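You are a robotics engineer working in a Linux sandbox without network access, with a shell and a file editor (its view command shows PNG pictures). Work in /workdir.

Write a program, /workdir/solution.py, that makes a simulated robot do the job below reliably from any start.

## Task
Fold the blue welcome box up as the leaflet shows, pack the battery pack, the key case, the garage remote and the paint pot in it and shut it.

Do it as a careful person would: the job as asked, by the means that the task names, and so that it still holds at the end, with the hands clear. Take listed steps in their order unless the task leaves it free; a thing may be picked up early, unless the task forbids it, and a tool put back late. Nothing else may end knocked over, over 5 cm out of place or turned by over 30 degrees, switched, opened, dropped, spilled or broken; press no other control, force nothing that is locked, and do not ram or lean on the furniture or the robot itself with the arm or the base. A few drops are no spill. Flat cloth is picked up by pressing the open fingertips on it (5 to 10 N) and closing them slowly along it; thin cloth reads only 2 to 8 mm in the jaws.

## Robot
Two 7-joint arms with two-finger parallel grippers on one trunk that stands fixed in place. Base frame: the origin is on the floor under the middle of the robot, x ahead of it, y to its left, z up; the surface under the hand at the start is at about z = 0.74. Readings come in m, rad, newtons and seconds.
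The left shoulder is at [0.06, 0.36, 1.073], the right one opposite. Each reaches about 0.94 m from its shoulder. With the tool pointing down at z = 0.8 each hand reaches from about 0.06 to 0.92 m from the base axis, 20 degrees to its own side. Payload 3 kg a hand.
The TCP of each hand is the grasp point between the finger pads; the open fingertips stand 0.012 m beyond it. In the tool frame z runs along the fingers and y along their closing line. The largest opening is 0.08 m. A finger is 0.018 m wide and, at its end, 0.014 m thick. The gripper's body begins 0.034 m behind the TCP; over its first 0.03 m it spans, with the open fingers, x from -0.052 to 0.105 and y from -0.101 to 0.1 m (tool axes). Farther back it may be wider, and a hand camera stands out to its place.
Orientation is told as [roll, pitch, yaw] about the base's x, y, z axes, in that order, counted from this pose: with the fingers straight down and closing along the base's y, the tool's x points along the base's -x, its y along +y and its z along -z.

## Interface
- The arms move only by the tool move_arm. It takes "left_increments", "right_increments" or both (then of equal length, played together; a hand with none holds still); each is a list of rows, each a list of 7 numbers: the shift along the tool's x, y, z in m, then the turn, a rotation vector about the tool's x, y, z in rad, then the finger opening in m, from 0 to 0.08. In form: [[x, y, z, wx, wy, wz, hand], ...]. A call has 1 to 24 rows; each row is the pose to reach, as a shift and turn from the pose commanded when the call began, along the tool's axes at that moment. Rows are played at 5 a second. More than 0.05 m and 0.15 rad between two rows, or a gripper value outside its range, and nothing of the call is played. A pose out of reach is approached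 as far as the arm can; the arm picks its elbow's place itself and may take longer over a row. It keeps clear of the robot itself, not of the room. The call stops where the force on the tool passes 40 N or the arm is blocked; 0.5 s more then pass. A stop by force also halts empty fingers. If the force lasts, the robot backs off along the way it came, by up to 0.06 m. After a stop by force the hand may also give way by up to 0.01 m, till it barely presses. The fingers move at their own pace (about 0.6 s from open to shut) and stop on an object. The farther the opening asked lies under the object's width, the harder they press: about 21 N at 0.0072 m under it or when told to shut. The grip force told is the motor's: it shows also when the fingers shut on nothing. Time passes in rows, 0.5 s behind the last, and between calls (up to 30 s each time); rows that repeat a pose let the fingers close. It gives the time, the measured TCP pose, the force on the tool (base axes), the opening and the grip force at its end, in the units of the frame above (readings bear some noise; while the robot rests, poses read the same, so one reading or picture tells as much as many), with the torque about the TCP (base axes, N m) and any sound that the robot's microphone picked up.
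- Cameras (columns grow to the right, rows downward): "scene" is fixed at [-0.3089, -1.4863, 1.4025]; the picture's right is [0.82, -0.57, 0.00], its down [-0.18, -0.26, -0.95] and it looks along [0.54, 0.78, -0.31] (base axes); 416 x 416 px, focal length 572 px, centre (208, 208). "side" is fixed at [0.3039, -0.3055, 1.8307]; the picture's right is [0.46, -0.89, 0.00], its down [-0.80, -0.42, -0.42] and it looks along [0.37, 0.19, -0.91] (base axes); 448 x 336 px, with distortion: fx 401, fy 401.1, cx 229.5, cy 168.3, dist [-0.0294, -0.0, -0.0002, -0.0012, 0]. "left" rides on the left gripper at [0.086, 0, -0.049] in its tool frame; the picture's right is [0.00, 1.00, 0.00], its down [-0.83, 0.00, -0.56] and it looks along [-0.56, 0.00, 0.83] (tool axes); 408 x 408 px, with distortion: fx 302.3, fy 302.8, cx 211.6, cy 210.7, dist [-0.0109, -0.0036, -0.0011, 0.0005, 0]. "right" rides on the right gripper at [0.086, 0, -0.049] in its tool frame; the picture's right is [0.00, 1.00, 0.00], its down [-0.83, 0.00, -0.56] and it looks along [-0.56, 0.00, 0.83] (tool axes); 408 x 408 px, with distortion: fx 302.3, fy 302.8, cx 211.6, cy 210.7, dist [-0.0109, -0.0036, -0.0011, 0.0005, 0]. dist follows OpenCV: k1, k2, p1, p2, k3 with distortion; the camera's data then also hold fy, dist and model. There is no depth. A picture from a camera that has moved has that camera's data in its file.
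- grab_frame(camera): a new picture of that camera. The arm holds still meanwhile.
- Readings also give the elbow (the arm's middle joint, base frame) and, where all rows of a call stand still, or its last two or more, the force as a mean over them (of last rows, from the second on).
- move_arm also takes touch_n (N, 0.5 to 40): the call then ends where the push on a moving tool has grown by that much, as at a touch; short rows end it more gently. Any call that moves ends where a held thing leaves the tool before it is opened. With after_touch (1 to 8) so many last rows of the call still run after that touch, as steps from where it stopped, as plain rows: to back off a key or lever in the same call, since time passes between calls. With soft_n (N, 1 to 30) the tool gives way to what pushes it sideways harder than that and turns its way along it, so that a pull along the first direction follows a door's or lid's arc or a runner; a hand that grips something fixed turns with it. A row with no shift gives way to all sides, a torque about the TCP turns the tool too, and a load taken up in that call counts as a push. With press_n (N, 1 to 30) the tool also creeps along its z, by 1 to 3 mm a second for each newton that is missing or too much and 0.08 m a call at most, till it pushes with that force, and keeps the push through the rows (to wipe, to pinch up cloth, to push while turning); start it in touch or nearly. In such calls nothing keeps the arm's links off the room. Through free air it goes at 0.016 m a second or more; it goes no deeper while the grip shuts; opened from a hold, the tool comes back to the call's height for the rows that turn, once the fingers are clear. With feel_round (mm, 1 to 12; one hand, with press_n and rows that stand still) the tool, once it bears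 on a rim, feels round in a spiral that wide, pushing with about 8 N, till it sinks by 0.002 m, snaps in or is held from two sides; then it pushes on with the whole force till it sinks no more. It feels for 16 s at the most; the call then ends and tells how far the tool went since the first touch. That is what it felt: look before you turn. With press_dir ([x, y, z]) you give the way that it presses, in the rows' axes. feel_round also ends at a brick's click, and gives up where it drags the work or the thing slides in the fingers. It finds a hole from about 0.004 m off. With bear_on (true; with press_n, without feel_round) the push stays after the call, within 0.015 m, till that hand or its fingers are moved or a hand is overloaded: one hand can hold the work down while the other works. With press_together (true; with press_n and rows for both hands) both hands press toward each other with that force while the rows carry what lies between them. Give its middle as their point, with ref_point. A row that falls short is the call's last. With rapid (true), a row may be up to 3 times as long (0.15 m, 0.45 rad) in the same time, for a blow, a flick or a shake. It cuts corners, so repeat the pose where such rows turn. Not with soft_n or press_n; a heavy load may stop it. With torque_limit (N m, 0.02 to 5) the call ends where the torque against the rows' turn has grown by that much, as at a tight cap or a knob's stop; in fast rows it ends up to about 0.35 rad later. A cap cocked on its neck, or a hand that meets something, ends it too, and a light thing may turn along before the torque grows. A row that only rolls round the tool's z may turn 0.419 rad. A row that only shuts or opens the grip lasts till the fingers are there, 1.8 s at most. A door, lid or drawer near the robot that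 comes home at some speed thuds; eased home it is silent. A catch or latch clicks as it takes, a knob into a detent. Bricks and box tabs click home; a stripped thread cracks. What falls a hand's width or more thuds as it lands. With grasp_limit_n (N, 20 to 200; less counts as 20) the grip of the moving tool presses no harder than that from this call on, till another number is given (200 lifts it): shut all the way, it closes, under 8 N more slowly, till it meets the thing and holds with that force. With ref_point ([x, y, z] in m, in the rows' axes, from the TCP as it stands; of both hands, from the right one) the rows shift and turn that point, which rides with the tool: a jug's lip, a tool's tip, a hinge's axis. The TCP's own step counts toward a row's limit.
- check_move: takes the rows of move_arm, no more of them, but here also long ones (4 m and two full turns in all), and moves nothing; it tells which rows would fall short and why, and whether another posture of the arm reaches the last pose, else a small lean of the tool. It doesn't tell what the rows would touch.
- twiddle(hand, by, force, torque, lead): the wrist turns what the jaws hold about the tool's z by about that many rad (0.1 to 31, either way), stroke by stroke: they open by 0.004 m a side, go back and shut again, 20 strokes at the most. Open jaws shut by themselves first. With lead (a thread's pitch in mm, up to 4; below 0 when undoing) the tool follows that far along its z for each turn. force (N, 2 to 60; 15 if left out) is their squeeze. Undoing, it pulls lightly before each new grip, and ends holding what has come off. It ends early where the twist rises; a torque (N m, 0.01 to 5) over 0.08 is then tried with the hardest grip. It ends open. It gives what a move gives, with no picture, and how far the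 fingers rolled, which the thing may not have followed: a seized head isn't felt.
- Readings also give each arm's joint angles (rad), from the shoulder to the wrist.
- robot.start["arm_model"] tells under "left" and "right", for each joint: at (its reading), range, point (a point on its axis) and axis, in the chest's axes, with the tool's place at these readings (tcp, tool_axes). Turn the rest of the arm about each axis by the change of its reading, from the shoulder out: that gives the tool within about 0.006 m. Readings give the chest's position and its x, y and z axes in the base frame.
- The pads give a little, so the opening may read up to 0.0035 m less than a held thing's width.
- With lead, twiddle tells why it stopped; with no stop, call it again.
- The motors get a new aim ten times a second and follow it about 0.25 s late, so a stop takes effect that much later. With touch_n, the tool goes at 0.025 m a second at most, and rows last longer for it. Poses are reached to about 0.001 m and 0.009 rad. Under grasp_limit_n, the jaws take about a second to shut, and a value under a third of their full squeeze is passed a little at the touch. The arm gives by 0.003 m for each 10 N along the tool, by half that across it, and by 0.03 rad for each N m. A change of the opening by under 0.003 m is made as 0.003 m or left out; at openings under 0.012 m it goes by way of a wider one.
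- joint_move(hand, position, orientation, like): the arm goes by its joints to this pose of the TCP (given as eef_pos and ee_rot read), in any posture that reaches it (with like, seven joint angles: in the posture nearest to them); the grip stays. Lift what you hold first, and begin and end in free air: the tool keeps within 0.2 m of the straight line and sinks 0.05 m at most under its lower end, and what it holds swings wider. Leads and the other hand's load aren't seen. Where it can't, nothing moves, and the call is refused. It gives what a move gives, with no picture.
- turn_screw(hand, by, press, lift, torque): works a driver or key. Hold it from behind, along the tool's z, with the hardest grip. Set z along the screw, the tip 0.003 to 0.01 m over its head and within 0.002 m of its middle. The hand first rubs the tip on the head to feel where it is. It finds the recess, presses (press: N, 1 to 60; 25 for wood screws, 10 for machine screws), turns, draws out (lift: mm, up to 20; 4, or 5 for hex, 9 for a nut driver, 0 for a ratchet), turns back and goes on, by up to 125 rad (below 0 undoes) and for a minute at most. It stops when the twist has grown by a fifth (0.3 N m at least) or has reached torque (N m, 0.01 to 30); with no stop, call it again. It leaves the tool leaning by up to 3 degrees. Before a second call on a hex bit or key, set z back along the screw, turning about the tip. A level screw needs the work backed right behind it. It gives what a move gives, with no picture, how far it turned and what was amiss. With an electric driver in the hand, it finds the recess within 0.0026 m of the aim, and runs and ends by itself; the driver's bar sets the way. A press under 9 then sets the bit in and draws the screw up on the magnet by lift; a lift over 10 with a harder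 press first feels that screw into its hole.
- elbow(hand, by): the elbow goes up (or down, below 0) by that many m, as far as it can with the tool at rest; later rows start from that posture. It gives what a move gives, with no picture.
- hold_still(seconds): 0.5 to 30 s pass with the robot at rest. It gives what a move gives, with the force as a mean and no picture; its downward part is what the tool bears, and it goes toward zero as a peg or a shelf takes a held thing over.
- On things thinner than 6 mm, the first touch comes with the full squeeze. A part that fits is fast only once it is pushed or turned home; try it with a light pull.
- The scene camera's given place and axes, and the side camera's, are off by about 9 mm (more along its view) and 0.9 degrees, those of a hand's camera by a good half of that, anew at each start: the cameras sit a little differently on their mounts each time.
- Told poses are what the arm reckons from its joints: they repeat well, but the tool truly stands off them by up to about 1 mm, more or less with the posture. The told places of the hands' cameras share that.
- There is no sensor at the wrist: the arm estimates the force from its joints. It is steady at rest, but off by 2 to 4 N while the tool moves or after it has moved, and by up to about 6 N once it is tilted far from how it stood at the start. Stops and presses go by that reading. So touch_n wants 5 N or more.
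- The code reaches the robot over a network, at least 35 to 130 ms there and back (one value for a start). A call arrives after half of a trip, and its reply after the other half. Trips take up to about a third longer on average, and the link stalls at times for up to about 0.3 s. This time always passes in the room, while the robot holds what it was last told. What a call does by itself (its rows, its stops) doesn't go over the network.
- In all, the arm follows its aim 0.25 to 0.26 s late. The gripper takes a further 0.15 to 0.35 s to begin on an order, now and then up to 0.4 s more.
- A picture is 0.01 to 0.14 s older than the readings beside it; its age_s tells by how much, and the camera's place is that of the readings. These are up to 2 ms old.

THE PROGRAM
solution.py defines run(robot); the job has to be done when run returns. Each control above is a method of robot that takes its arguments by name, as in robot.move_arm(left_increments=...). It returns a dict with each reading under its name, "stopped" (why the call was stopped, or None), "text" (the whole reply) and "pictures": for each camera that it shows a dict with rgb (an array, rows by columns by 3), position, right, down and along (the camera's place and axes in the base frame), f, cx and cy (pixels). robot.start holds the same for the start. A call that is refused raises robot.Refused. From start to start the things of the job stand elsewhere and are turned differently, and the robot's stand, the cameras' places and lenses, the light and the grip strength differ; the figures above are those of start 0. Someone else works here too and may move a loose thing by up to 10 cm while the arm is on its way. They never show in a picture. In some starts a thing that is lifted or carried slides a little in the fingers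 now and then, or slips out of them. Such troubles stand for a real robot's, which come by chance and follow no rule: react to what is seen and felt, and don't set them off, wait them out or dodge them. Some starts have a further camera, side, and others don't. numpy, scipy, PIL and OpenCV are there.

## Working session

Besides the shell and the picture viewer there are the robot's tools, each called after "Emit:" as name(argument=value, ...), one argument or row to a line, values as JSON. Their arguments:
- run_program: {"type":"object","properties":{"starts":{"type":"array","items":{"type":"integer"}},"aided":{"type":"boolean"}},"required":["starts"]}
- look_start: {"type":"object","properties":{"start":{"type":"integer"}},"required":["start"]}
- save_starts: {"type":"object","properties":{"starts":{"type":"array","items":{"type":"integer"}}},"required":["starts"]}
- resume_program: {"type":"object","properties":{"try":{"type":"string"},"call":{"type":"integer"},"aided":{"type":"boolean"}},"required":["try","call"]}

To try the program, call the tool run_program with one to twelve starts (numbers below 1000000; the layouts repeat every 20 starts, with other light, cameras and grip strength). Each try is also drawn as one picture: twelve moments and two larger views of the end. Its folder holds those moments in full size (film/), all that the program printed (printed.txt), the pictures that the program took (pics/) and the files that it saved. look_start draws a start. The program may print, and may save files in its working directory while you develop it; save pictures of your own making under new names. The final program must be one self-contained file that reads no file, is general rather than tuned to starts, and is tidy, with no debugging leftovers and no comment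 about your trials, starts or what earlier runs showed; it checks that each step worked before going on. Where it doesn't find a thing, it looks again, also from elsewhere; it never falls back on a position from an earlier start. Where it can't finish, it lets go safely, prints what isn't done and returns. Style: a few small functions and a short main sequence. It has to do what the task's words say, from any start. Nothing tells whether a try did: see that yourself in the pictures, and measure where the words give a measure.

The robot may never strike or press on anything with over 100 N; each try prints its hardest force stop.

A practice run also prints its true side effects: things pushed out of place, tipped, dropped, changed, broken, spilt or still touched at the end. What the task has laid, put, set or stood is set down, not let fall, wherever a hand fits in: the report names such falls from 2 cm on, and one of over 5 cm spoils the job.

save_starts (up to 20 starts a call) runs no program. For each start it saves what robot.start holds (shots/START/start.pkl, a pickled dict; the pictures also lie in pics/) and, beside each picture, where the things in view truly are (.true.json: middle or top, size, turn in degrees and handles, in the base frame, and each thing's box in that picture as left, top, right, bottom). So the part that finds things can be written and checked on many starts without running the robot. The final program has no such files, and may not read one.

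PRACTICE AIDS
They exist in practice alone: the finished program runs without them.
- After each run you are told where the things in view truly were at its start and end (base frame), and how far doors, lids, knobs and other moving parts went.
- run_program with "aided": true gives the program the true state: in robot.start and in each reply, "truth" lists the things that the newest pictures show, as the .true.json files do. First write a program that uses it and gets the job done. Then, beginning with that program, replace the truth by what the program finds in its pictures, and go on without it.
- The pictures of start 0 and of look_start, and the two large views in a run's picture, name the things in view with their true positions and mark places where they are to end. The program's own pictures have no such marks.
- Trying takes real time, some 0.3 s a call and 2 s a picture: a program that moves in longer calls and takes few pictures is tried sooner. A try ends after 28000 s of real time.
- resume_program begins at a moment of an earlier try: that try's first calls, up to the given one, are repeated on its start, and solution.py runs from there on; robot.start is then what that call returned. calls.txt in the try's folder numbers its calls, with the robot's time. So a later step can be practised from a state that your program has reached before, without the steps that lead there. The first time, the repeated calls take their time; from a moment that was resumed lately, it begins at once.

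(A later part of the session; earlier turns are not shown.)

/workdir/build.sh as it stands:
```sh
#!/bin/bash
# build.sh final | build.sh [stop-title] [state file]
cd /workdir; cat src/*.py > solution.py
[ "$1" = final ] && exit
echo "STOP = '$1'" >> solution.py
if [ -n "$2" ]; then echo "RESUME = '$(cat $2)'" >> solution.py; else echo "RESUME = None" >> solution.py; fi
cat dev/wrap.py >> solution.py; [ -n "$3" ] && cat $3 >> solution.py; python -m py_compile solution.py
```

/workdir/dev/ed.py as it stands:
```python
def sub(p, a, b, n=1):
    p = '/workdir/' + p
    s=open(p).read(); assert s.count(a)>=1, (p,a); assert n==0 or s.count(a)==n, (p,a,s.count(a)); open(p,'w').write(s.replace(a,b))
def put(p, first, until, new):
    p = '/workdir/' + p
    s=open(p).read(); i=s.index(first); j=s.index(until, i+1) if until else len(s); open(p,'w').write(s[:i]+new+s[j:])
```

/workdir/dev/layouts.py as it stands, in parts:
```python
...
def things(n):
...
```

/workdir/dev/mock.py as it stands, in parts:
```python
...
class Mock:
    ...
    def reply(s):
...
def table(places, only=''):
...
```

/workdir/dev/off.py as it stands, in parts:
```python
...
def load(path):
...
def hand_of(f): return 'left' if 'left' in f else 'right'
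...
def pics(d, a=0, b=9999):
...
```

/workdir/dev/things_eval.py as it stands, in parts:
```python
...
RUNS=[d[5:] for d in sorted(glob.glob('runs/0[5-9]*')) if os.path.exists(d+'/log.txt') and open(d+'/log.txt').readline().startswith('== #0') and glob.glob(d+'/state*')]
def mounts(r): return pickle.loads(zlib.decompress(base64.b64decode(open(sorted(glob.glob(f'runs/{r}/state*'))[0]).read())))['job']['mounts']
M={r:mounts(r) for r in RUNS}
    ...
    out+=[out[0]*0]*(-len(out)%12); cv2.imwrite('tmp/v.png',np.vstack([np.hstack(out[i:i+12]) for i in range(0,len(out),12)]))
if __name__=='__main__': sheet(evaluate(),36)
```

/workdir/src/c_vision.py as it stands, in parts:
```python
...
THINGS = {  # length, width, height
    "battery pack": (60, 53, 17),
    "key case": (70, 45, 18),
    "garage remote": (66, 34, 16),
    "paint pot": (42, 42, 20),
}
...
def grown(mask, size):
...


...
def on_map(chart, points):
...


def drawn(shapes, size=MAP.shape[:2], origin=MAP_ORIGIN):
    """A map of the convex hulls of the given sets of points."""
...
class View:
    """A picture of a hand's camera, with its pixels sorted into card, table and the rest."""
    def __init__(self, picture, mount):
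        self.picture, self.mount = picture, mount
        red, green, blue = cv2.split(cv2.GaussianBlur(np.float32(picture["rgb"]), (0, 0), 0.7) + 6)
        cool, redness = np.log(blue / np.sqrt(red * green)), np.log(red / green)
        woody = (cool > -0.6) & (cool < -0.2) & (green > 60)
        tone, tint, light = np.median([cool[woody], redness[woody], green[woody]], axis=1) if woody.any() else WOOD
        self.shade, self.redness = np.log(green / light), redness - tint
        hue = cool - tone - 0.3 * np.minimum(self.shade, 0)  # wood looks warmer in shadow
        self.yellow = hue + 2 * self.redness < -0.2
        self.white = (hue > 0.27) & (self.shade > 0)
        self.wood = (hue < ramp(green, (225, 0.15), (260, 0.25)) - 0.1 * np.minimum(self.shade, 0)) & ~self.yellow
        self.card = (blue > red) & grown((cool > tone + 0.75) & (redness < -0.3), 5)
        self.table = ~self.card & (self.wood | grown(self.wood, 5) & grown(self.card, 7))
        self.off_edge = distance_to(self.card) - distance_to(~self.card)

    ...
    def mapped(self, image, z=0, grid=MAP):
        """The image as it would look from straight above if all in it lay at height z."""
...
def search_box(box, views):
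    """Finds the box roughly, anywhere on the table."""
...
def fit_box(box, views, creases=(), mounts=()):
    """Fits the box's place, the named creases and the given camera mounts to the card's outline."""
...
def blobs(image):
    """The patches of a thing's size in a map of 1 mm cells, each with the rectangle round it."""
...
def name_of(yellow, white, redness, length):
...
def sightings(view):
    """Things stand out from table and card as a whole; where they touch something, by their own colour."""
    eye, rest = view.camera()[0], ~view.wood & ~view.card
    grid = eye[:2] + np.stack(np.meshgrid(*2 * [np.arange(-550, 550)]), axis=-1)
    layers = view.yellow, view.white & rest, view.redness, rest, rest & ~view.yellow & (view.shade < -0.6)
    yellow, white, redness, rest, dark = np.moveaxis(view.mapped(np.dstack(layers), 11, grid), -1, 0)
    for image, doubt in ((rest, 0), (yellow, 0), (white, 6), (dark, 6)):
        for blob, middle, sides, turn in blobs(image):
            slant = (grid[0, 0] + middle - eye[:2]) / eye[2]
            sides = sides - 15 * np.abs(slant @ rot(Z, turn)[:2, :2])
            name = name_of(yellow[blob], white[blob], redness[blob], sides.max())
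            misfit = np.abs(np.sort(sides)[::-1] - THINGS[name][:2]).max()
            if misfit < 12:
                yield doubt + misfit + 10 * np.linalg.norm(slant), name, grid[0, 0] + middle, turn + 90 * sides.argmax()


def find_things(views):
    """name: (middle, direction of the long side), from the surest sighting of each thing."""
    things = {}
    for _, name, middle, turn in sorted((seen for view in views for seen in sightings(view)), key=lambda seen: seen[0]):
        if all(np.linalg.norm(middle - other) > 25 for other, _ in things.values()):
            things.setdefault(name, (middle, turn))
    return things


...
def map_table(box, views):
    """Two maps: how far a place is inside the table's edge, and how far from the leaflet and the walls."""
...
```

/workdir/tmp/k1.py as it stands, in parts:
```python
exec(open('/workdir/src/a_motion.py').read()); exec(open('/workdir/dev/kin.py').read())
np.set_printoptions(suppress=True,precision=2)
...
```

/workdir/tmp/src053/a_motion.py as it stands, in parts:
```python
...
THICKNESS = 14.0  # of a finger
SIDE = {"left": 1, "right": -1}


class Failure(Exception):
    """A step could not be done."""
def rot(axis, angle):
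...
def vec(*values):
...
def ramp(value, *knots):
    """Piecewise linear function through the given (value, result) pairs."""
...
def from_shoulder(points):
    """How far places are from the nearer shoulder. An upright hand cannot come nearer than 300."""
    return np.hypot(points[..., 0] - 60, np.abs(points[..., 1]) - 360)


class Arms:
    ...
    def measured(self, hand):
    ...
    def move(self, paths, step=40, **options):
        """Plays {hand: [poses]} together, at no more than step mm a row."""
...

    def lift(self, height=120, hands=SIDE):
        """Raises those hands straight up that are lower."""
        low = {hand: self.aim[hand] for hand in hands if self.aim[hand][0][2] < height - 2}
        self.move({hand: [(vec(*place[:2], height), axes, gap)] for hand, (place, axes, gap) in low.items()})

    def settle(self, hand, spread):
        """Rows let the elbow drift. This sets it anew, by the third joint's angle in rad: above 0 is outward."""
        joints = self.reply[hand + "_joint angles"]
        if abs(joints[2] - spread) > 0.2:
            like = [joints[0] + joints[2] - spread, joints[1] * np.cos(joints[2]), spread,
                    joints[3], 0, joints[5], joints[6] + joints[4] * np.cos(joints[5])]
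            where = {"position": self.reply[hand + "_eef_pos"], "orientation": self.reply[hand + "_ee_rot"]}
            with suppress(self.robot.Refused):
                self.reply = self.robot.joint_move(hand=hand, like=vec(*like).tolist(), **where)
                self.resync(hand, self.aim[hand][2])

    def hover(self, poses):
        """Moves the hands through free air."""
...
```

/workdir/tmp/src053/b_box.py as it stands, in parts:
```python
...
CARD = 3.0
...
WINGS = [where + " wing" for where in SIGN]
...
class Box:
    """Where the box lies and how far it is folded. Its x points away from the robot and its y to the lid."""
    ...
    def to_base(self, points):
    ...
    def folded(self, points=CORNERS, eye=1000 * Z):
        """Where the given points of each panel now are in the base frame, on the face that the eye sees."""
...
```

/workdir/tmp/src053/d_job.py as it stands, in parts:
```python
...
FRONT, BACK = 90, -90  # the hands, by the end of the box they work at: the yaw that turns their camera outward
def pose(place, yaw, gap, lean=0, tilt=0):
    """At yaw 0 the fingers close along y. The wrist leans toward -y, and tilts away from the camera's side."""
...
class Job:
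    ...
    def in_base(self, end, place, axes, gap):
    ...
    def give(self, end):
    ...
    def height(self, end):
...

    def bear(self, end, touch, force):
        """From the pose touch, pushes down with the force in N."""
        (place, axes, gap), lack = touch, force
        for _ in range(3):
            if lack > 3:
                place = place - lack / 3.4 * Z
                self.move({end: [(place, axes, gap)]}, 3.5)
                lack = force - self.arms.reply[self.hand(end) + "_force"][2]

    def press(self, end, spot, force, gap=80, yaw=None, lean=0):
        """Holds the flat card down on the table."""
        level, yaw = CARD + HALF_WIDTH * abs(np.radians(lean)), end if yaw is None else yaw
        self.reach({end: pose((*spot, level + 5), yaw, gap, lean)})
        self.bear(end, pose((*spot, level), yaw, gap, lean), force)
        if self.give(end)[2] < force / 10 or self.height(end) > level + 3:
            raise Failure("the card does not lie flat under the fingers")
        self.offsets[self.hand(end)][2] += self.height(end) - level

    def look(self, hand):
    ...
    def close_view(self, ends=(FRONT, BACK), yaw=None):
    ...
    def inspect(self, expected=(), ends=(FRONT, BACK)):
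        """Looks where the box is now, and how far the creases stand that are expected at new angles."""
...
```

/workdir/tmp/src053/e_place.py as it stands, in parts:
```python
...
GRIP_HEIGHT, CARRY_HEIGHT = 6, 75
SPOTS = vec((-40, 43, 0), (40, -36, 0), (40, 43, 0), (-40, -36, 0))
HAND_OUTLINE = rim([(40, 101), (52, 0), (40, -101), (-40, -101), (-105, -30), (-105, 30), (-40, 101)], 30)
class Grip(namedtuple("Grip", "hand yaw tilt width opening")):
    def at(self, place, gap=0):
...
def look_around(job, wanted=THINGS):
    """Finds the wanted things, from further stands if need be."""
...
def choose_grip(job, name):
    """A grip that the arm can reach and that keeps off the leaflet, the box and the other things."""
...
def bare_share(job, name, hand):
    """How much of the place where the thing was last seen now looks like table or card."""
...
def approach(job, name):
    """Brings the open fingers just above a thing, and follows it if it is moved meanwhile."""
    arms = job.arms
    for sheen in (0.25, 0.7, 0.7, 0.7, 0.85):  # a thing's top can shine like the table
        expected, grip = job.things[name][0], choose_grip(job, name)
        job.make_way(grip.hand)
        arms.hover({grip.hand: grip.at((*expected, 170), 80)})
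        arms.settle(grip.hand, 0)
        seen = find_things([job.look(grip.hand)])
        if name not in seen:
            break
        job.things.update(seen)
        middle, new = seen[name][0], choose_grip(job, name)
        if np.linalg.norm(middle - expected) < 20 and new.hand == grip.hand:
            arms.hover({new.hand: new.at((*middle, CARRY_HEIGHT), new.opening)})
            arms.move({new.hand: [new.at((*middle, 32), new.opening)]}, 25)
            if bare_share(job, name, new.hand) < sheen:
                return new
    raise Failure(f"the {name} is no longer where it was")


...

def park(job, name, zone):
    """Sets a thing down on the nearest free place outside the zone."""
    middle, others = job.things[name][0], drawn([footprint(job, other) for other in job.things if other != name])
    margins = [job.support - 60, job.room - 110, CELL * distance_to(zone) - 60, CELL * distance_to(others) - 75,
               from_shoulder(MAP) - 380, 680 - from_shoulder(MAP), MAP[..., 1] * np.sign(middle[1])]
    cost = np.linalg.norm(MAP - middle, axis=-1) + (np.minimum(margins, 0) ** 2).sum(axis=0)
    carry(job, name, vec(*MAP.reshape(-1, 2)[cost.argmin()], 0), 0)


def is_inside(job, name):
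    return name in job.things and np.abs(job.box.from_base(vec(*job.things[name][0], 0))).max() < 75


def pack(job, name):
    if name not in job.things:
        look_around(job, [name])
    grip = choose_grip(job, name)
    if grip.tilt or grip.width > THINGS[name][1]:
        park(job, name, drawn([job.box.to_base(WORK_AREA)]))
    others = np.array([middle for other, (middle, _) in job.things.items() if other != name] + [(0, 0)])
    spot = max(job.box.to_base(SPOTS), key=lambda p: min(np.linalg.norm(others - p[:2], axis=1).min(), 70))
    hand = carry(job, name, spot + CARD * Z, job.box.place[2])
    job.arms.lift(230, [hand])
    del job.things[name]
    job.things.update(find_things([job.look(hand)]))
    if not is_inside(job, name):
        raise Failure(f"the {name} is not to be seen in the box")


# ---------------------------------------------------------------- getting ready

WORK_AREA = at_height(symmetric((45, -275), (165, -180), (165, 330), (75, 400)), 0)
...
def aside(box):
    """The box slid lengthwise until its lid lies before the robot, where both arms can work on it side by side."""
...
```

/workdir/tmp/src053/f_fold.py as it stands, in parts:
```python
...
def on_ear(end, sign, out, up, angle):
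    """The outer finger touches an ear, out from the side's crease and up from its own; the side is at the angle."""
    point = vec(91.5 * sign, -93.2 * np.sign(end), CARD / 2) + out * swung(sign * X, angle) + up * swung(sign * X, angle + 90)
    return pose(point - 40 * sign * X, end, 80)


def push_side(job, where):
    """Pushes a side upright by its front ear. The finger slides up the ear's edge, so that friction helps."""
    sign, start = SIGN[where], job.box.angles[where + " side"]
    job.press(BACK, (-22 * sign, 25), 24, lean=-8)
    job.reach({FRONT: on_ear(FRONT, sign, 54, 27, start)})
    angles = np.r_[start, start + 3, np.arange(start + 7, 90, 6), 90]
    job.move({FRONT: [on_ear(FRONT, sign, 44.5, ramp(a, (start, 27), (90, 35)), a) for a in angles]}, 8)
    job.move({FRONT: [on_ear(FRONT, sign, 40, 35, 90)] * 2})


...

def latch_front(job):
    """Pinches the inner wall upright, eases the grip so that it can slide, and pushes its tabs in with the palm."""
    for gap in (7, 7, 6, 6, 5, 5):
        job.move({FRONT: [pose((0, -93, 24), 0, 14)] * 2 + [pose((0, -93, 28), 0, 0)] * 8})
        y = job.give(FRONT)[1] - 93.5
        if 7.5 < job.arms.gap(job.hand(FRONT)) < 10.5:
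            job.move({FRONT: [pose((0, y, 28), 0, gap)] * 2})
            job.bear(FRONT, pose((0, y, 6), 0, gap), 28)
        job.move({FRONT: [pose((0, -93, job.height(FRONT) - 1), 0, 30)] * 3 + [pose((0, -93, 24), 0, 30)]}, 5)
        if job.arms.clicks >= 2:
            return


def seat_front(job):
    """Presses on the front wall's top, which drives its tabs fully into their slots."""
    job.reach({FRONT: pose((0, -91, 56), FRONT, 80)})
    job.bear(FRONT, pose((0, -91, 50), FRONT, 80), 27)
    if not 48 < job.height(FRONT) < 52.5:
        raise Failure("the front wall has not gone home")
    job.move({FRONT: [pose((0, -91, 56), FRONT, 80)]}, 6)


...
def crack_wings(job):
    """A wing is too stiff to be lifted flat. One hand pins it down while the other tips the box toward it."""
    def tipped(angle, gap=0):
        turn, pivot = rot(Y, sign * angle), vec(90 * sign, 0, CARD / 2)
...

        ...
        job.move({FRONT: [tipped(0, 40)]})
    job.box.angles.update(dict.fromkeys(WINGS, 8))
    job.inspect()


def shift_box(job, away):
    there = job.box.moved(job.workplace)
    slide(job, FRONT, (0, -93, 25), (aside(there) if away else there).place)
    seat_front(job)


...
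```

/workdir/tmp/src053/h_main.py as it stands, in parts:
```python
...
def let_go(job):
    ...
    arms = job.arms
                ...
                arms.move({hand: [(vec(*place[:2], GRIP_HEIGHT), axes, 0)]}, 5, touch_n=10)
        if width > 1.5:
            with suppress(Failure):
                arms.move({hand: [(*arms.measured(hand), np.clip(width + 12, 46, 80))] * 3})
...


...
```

View /workdir/tmp/v.png

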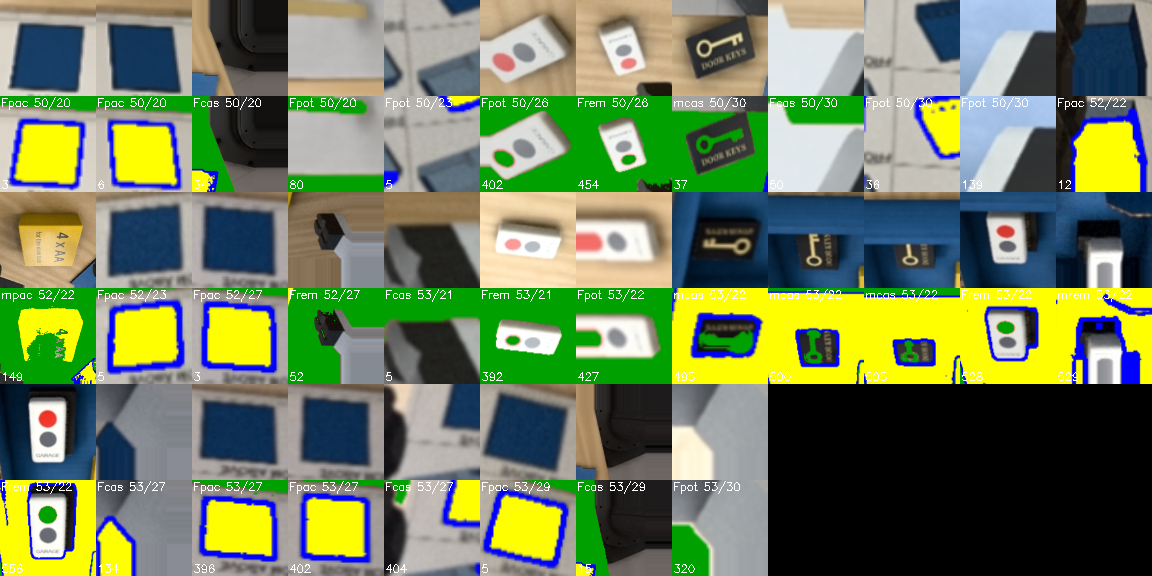

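```bash
cd /workdir && cat > tmp/e.py <<'E'
exec(open('dev/ed.py').read())
sub('src/c_vision.py', "self.yellow = hue + 2 * self.redness < -0.2", "self.yellow = hue + 2 * np.maximum(self.redness, -0.1) < ramp(self.shade, (-1, -0.5), (0, -0.17))")
put('src/c_vision.py', "    layers = view.yellow", "def find_things", '''    layers = view.redness, rest, view.yellow, rest & view.white, rest & (view.shade < -0.6), np.ones_like(rest)
    redness, rest, yellow, white, dark, shown = np.moveaxis(view.mapped(np.dstack(layers), 11, grid), -1, 0)
    for image, doubt in ((rest, 0), (yellow, 0), (white, 6), (dark, 6)):
        for blob, middle, sides, turn in blobs(image + 1 - shown):
            slant = (grid[0, 0] + middle - eye[:2]) / eye[2]
            sides = sides - 15 * np.abs(slant @ rot(Z, turn)[:2, :2])
            name = name_of(yellow[blob], white[blob], redness[blob], sides.max())
            misfit = np.abs(np.sort(sides)[::-1] - THINGS[name][:2]).max()
            if misfit < 12 and rest[grown(blob, 15) & ~blob].mean() < 0.35:
                yield doubt + misfit + 10 * np.linalg.norm(slant), name, grid[0, 0] + middle, turn + 90 * sides.argmax()


''')
E
python tmp/e.py; OMP_NUM_THREADS=1 python dev/things_eval.py
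```

```text
battery pack hit 169 miss 3 false 0 err [0.8  4.23 5.68]
key case hit 115 miss 5 false 0 err [0.5  1.38 2.46]
garage remote hit 152 miss 3 false 3 err [1.01 2.14 8.93]
paint pot hit 96 miss 0 false 0 err [0.62 1.33 1.92]
11 distinct
```

View /workdir/tmp/v.png

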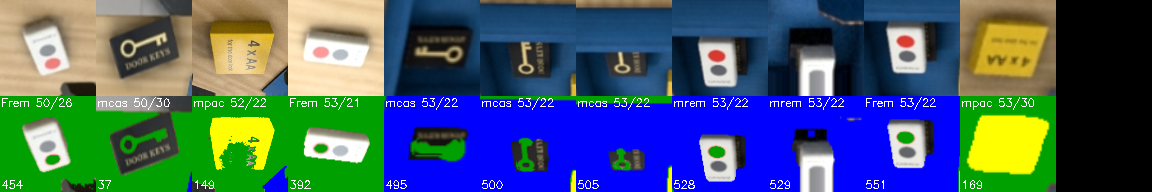

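```bash
cd /workdir && cat > tmp/e.py <<'E'
exec(open('dev/ed.py').read())
sub('src/c_vision.py', "(-1, -0.5), (0, -0.17))", "(-0.15, -0.5), (0.1, -0.17))")
put('src/d_job.py', "    def bear", "    def press", '''    def bear(self, end, touch, force):
        """From the pose touch, pushes down with the force in N. The arm gives outward, so it aims a little inward."""
        hand, lack = self.hand(end), force
        place, axes, gap = self.in_base(end, *touch)
        way = vec(*(SHOULDER * (1, SIDE[hand]) - place[:2]) / 1300, -1)
        for stiffness in (ramp(from_shoulder(place), (340, 5), (450, 3)), 3.5, 3, 3):
            if lack > 2.5:
                place = place + lack / stiffness * way
                self.arms.move({hand: [(place, axes, gap)]}, 3.5)
                lack = force - self.arms.reply[hand + "_force"][2]

''')
sub('src/a_motion.py', "    return np.hypot(points[..., 0] - 60, np.abs(points[..., 1]) - 360)", "    return np.linalg.norm(np.abs(points[..., :2]) - SHOULDER, axis=-1)")
sub('src/a_motion.py', 'SIDE = {"left": 1, "right": -1}\n', 'SIDE = {"left": 1, "right": -1}\nSHOULDER = np.array([60.0, 360.0])  # the left one\n')
sub('src/f_fold.py', "return pose(point - 40 * sign * X, end, 80)", "return pose(point - 40 * sign * X, end, 80, 6 if end == FRONT else 0)")
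sub('src/f_fold.py', "job.press(BACK, (-22 * sign, 25), 24, lean=-8)", "job.press(BACK, (-16 * sign, 14), 29, lean=-12)")
sub('src/f_fold.py', '''    job.box.angles.update(dict.fromkeys(WINGS, 8))
    job.inspect()
''', '''    job.box.angles.update(dict.fromkeys(WINGS, 8))
    job.inspect()
    seat_front(job)
''')
sub('src/f_fold.py', '''(aside(there) if away else there).place)
    seat_front(job)''', '''(aside(there) if away else there).place)
    if not away:
        seat_front(job)''')
put('src/e_place.py', "        seen = find_things([job.look(grip.hand)])", "def park", '''        job.things.update(find_things([job.look(grip.hand)]))
        middle, new = job.things[name][0], choose_grip(job, name)
        if np.linalg.norm(middle - expected) < 20 and new.hand == grip.hand:
            arms.hover({new.hand: new.at((*middle, CARRY_HEIGHT), new.opening)})
            arms.move({new.hand: [new.at((*middle, 32), new.opening)]}, 25)
            if bare_share(job, name, new.hand) < sheen:
                return new
            if middle is expected:
                break
    raise Failure(f"the {name} is no longer where it was")


def lower(job, grip, place, gap):
    """Goes down to the place, or until something is touched."""
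    with suppress(Failure):
        job.arms.move({grip.hand: [grip.at(place, gap)]}, 3, touch_n=10)


def carry(job, name, spot, turn):
    """Picks a thing up and sets it down on the spot, its gripped width at the angle turn."""
    arms, grip = job.arms, approach(job, name)
    hand, middle, low = grip.hand, job.things[name][0], GRIP_HEIGHT + job.offsets[grip.hand][2]
    lower(job, grip, (*middle, low + CARD * on_map(drawn(job.box.folded()), middle[None])[0]), grip.opening)
    arms.grip(hand, 0)
    if abs(arms.gap(hand) - grip.width) > 6:
        raise Failure(f"the fingers missed the {name}")
    arms.move({hand: [grip.at((*middle, CARRY_HEIGHT))]}, 25)
    grip, place = grip._replace(yaw=turn - 90 * SIDE[hand]), spot + low * Z
    arms.hover({hand: grip.at((*spot[:2], CARRY_HEIGHT))})
    lower(job, grip, place, 0)
    if abs(arms.gap(hand) - grip.width) > 6 or arms.measured(hand)[0][2] > place[2] + 10:
        raise Failure(f"the {name} has not come down in its place")
    arms.grip(hand, min(grip.width + 8, 80))
    arms.lift(85, [hand])
    job.things[name] = spot[:2], turn + 90 * (grip.width == THINGS[name][1])
    if bare_share(job, name, hand) > 0.8:
        raise Failure(f"the {name} is not to be seen where it was set down")


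''')
put('src/e_place.py', "def is_inside", "# ---------------------------------------------------------------- getting ready", '''def pack(job, name):
    if name not in job.things:
        look_around(job, [name])
    grip = choose_grip(job, name)
    if grip.tilt or grip.width > THINGS[name][1]:
        park(job, name, drawn([job.box.to_base(WORK_AREA)]))
    carry(job, name, job.box.to_base(vec(*SPOTS[name], CARD)), job.box.place[2])


''')
sub('src/e_place.py', "SPOTS = vec((-40, 43, 0), (40, -36, 0), (40, 43, 0), (-40, -36, 0))", "SPOTS = dict(zip(THINGS, [(-40, 43), (40, -36), (40, 43), (-40, -36)]))  # in the box")
sub('src/a_motion.py', "    def settle(self", '''    def grip(self, hand, gap):
        self.move({hand: [(*self.aim[hand][:2], gap)]})

    def settle(self''')
E
python tmp/e.py; OMP_NUM_THREADS=1 python dev/things_eval.py; cat > tmp/m.py <<'E'
exec(open('dev/things_eval.py').read().replace("__main__","x"))
def one(r):
    S=pickle.loads(zlib.decompress(base64.b64decode(open(sorted(glob.glob(f'runs/{r}/state*'))[0]).read())))
    m={h:np.zeros(6) for h in SIDE}; V=[View(load(f),m[hand_of(f)]) for c,f in sorted(pics(r,0,S['calls']).items())]
    b=Box(); search_box(b,V[:4]); fit_box(b,V[:4],mounts=list(m.values())); H=fit_box(b,V,mounts=list(m.values())); su,ro=map_table(b,V[:4])
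    return r[4:],b.place-S['box']['place'],'%.2f'%min(h.mean() for h in H),((su>0)&~S['maps'][0]).sum(),((su<=0)&S['maps'][0]).sum(),(((ro>0)!=S['maps'][1])&S['maps'][0]).sum(),len(find_things(V[:4]))
with Pool(4) as p:
    for x in p.map(one,[r for r in RUNS if r[:3] in('050','053')]): print(*x)
E
OMP_NUM_THREADS=1 python tmp/m.py; python - <<'E'
exec(open('/workdir/dev/mock.py').read())
def fold_walls(job): push_side(job,'near'); job.close_view(); push_side(job,'far')
table([(434,78,-5),(430,-20,6),(440,0,9,-1),(530,-80,0)],'walls')
E
```

```text
battery pack hit 172 miss 1 false 0 err [0.83 3.68 6.04]
key case hit 115 miss 5 false 0 err [0.5  1.38 2.46]
garage remote hit 152 miss 3 false 3 err [1.01 2.14 8.93]
paint pot hit 96 miss 0 false 0 err [0.62 1.33 1.92]
10 distinct
start20 [ 0.08 -0.03  0.01] 0.94 280 158 472 4
start23 [-0.03 -0.01 -0.01] 0.92 639 486 382 4
start26 [-0.42 -0.11 -0.05] 0.73 892 205 373 4
start30 [-0.03  0.05  0.01] 0.99 418 496 494 4
start21 [ 0.   -0.06  0.  ] 0.99 273 368 392 4
start22 [0.11 0.09 0.01] 0.94 435 332 319 4
start23 [ 0.02 -0.01 -0.  ] 0.96 438 520 382 4
start27 [-0.01 -0.01 -0.  ] 0.96 5 480 388 4
start29 [-0.01 -0.03  0.01] 0.98 134 549 215 4
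start30 [-0.01  0.04 -0.  ] 0.98 163 396 499 4
          (434, 78, -5)                   (430, -20, 6)                   (440, 0, 9, -1)                 (530, -80, 0)                  
wal         45/04 w461  2.74  0.01 -0.5 |   61/44 w422  2.90  0.01  0.4 |   60/44 w438  2.82  0.01 -0.4 |   61/44 w458  2.72  0.11 -0.4 |
```

```bash
cd /workdir && for d in runs/050_start2[06] runs/052_start23 runs/053_start{21,22,27,29,30}; do echo "-- $d"; awk '/latch_front/{f=1} /seat_front/{if(f)exit} f{print}' $d/log.txt | sed 's/[lr][fb]e=[0-9]*//g; s/[lr]s=[0-9]*//g; s/bw=[-0-9]*//; s/latch_front//; s/@.*[0-9]//; s/  */ /g' | awk '/,24 d/{sub(/.*\]/,""); print " ->" $0; next} /,28 d/&&!/=|click/{next} {sub(/^ #[0-9]+/,""); sub(/ bear/,""); sub(/[RL]\[[-0-9]+,/,"["); printf "%s;", $0}'; echo; done | cut -c1-230
```

```text
-- runs/050_start20
 [-96,28 d-0.2,-0.2,-0.8 F2,-0,-3 g9] fw=90 iw=111 wt=69 ; [-97,-5 d2.6,0.2,11.3 F-4,-3,24 g9] iw=104 wt=76; -> iw=100 wt=79
 [-96,28 d0.3,-0.1,-0.7 F0,1,-5 g9] iw=103 wt=77; [-97,-5 d3.1,-0.2,11.0 F-2,-2,20 g9] iw=101 wt=79; -> iw=98 wt=81 heard: click, click

-- runs/050_start26
 [-95,28 d-0.2,0.3,-0.6 F-1,2,-1 g9] fw=90 iw=110 wt=70 ; [-95,-5 d2.2,0.0,11.1 F-3,-2,28 g9] iw=101 wt=79; -> iw=99 wt=80 heard: click, click

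-- runs/052_start23
 [-92,29 d0.6,1.3,1.2 F0,5,1 g14] fw=90 iw=84 wt=81; [-92,25 d0.5,0.4,1.9 F-1,3,4 g31] fw=88 iw=77 wt=76; [-92,29 d0.1,-1.4,-0.8 F-0,-1,-2 g9] fw=90 iw=110 wt=70 ; [-94,29 d0.1,0.5,-0.3 F0,2,-3 g9]; [-94,-2 d1.7,0.1,8.2 F2,-6,21 g
-- runs/053_start21
 [-91,28 d0.5,0.6,0.4 F-1,4,2 g12] fw=90 iw=98 wt=72 ; -> fw=88 iw=85 wt=69
 [-91,28 d-0.1,-1.2,-1.0 F-0,-2,-2 g9] fw=90 iw=110 wt=70; [-93,-3 d2.7,0.1,8.2 F-2,-2,18 g9] iw=100 wt=81 heard: click, click; [-93,-5 d2.9,0.2,11.1 F-4,-3,26 g9]; -> iw=98
 [-89,42 d0.7,0.8,9.7 F-10,-2,24 g80] iw=96 wt=84; [-89,41 d0.8,1.1,10.5 F-11,-1,27 g80] iw=93 wt=86;
-- runs/053_start22
 [-93,28 d0.2,1.0,0.6 F-1,2,1 g16] iw=80 wt=84 ; -> iw=74 wt=79
 [-93,28 d-0.2,0.1,0.5 F1,-1,1 g13] fw=90 iw=98 wt=73 ; -> fw=88 iw=85 wt=69
 [-93,28 d0.1,-1.3,-0.1 F2,-3,-1 g10] fw=90 iw=109; [-95,-2 d2.6,-0.3,8.0 F-2,-4,17 g9] iw=100 wt=80 heard: click, click; [-95,-6 d2.7,-0.2,11.1 F-4,-5,23 g9]; [-95,-7 d2.8,-0.2,12.6 F-5,-6,27 g9]; -> iw=98 wt=81
 [-91,42 d0.5,0.4,9.3 F-7,-3,23 g80] iw=96 wt=83; [-91,41 d0.5,0.7,10.3 F-7,-5,25 g80] iw=93 wt=86;
-- runs/053_start27
 [-93,28 d-0.1,0.7,0.2 F1,2,-0 g13] fw=89 iw=95 wt=75 ; -> fw=88 iw=84 wt=71
 [-93,28 d0.2,-0.7,-0.8 F-1,-3,-3 g9] fw=90 iw=110 wt=70; [-94,-2 d2.0,-0.3,8.4 F-1,-4,20 g9] iw=102 wt=78; [-94,-5 d2.2,-0.3,10.6 F-3,-6,25 g9] iw=100 wt=80 heard: click, click; [-94,-5 d2.3,-0.2,11.5 F-4,-6,29 g9]; -> iw=98 wt=8
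 [-91,42 d0.0,0.8,9.5 F-8,-3,27 g80] iw=95 wt=84;
-- runs/053_start29
 [-94,28 d0.2,-0.7,0.6 F-1,0,6 g9] fw=90 iw=111 wt=69; [-95,-2 d1.4,0.5,8.4 F-1,-4,19 g9] iw=99 wt=81 heard: click, click; [-95,-5 d1.4,0.5,10.8 F-3,-7,30 g10]; -> iw=98
 [-92,42 d0.3,1.0,9.4 F-3,-4,28 g80] iw=94 wt=85;
-- runs/053_start30
 [-95,27 d0.2,0.8,-0.7 F-1,0,1 g10] fw=90 iw=109 wt=70; [-95,27 d0.2,0.4,-0.9 F1,-1,0 g10]; [-95,-3 d1.5,0.0,8.4 F-2,-6,22 g10] iw=102 wt=78; [-95,-4 d1.5,0.1,9.7 F-2,-6,23 g10] iw=100 wt=80 heard: click, click; [-95,-6 d1.7,0.1,1
```

```bash
cd /workdir && cat > tmp/e.py <<'E'
exec(open('dev/ed.py').read())
put('src/f_fold.py', "def latch_front", "def seat_front", '''def pinch_front(job):
    """Pinches the inner wall upright, so that its tabs stand over their slots."""
    for _ in range(6):
        job.move({FRONT: [pose((0, -93, 24), 0, 14)] * 2 + [pose((0, -93, 28), 0, 0)] * 8})
        if 7.5 < job.arms.gap(job.hand(FRONT)) < 10.5:
            return
        job.move({FRONT: [pose((0, -93, 27), 0, 30)] * 3 + [pose((0, -93, 24), 0, 30)]})
    raise Failure("the inner wall does not come upright")


def latch_front(job):
    """Eases the pinch so that it can slide, and pushes the tabs in with the palm."""
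    for force in (29, 31, 31):
        if job.arms.clicks < 2:
            pinch_front(job)
            y = job.give(FRONT)[1] - 93.5
            job.move({FRONT: [pose((0, y, 28), 0, 7)] * 2})
            with suppress(Failure):
                job.bear(FRONT, pose((0, y, 6), 0, 7), force)
            job.move({FRONT: [pose((0, -93, job.height(FRONT) - 1), 0, 30)] * 3 + [pose((0, -93, 24), 0, 30)]}, 5)


''')
sub('src/h_main.py', "        if width > 1.5:\n", "        if width > gap + 1.2:\n")
E
python tmp/e.py; sed -n '/def bear/,/def look/p' src/d_job.py; ./build.sh
```

```text
    def bear(self, end, touch, force):
        """From the pose touch, pushes down with the force in N. The arm gives outward, so it aims a little inward."""
        hand, lack = self.hand(end), force
        place, axes, gap = self.in_base(end, *touch)
        way = vec(*(SHOULDER * (1, SIDE[hand]) - place[:2]) / 1300, -1)
        for stiffness in (ramp(from_shoulder(place), (340, 5), (450, 3)), 3.5, 3, 3):
            if lack > 2.5:
                place = place + lack / stiffness * way
                self.arms.move({hand: [(place, axes, gap)]}, 3.5)
                lack = force - self.arms.reply[hand + "_force"][2]

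    def press(self, end, spot, force, gap=80, yaw=None, lean=0):
        """Holds the flat card down on the table."""
        level, yaw = CARD + HALF_WIDTH * abs(np.radians(lean)), end if yaw is None else yaw
        self.reach({end: pose((*spot, level + 5), yaw, gap, lean)})
        self.bear(end, pose((*spot, level), yaw, gap, lean), force)
        if self.give(end)[2] < force / 10 or self.height(end) > level + 3:
            raise Failure("the card does not lie flat under the fingers")
        self.offsets[self.hand(end)][2] += self.height(end) - level

    def look(self, hand):
```

```bash
cd /workdir && cat > tmp/e.py <<'E'
exec(open('dev/ed.py').read())
put('src/a_motion.py', "    def lift(self", "    def grip", '''    def lift(self, height=120, hands=SIDE):
        """Those hands that are lower stop pushing and go straight up."""
        paths = {}
        for hand in hands:
            (aim, *rest), place = self.aim[hand], self.measured(hand)[0]
            if aim[2] < height - 2:
                paths[hand] = [(place, *rest), (vec(*place[:2], height), *rest)]
        self.move(paths)

''')
sub('src/f_fold.py', "    job.move({FRONT: [pose((0, -91, 56), FRONT, 80)]}, 6)\n", "    job.arms.lift(85, [job.hand(FRONT)])\n")
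E
python tmp/e.py; ./build.sh
```

```text
(no output)
```

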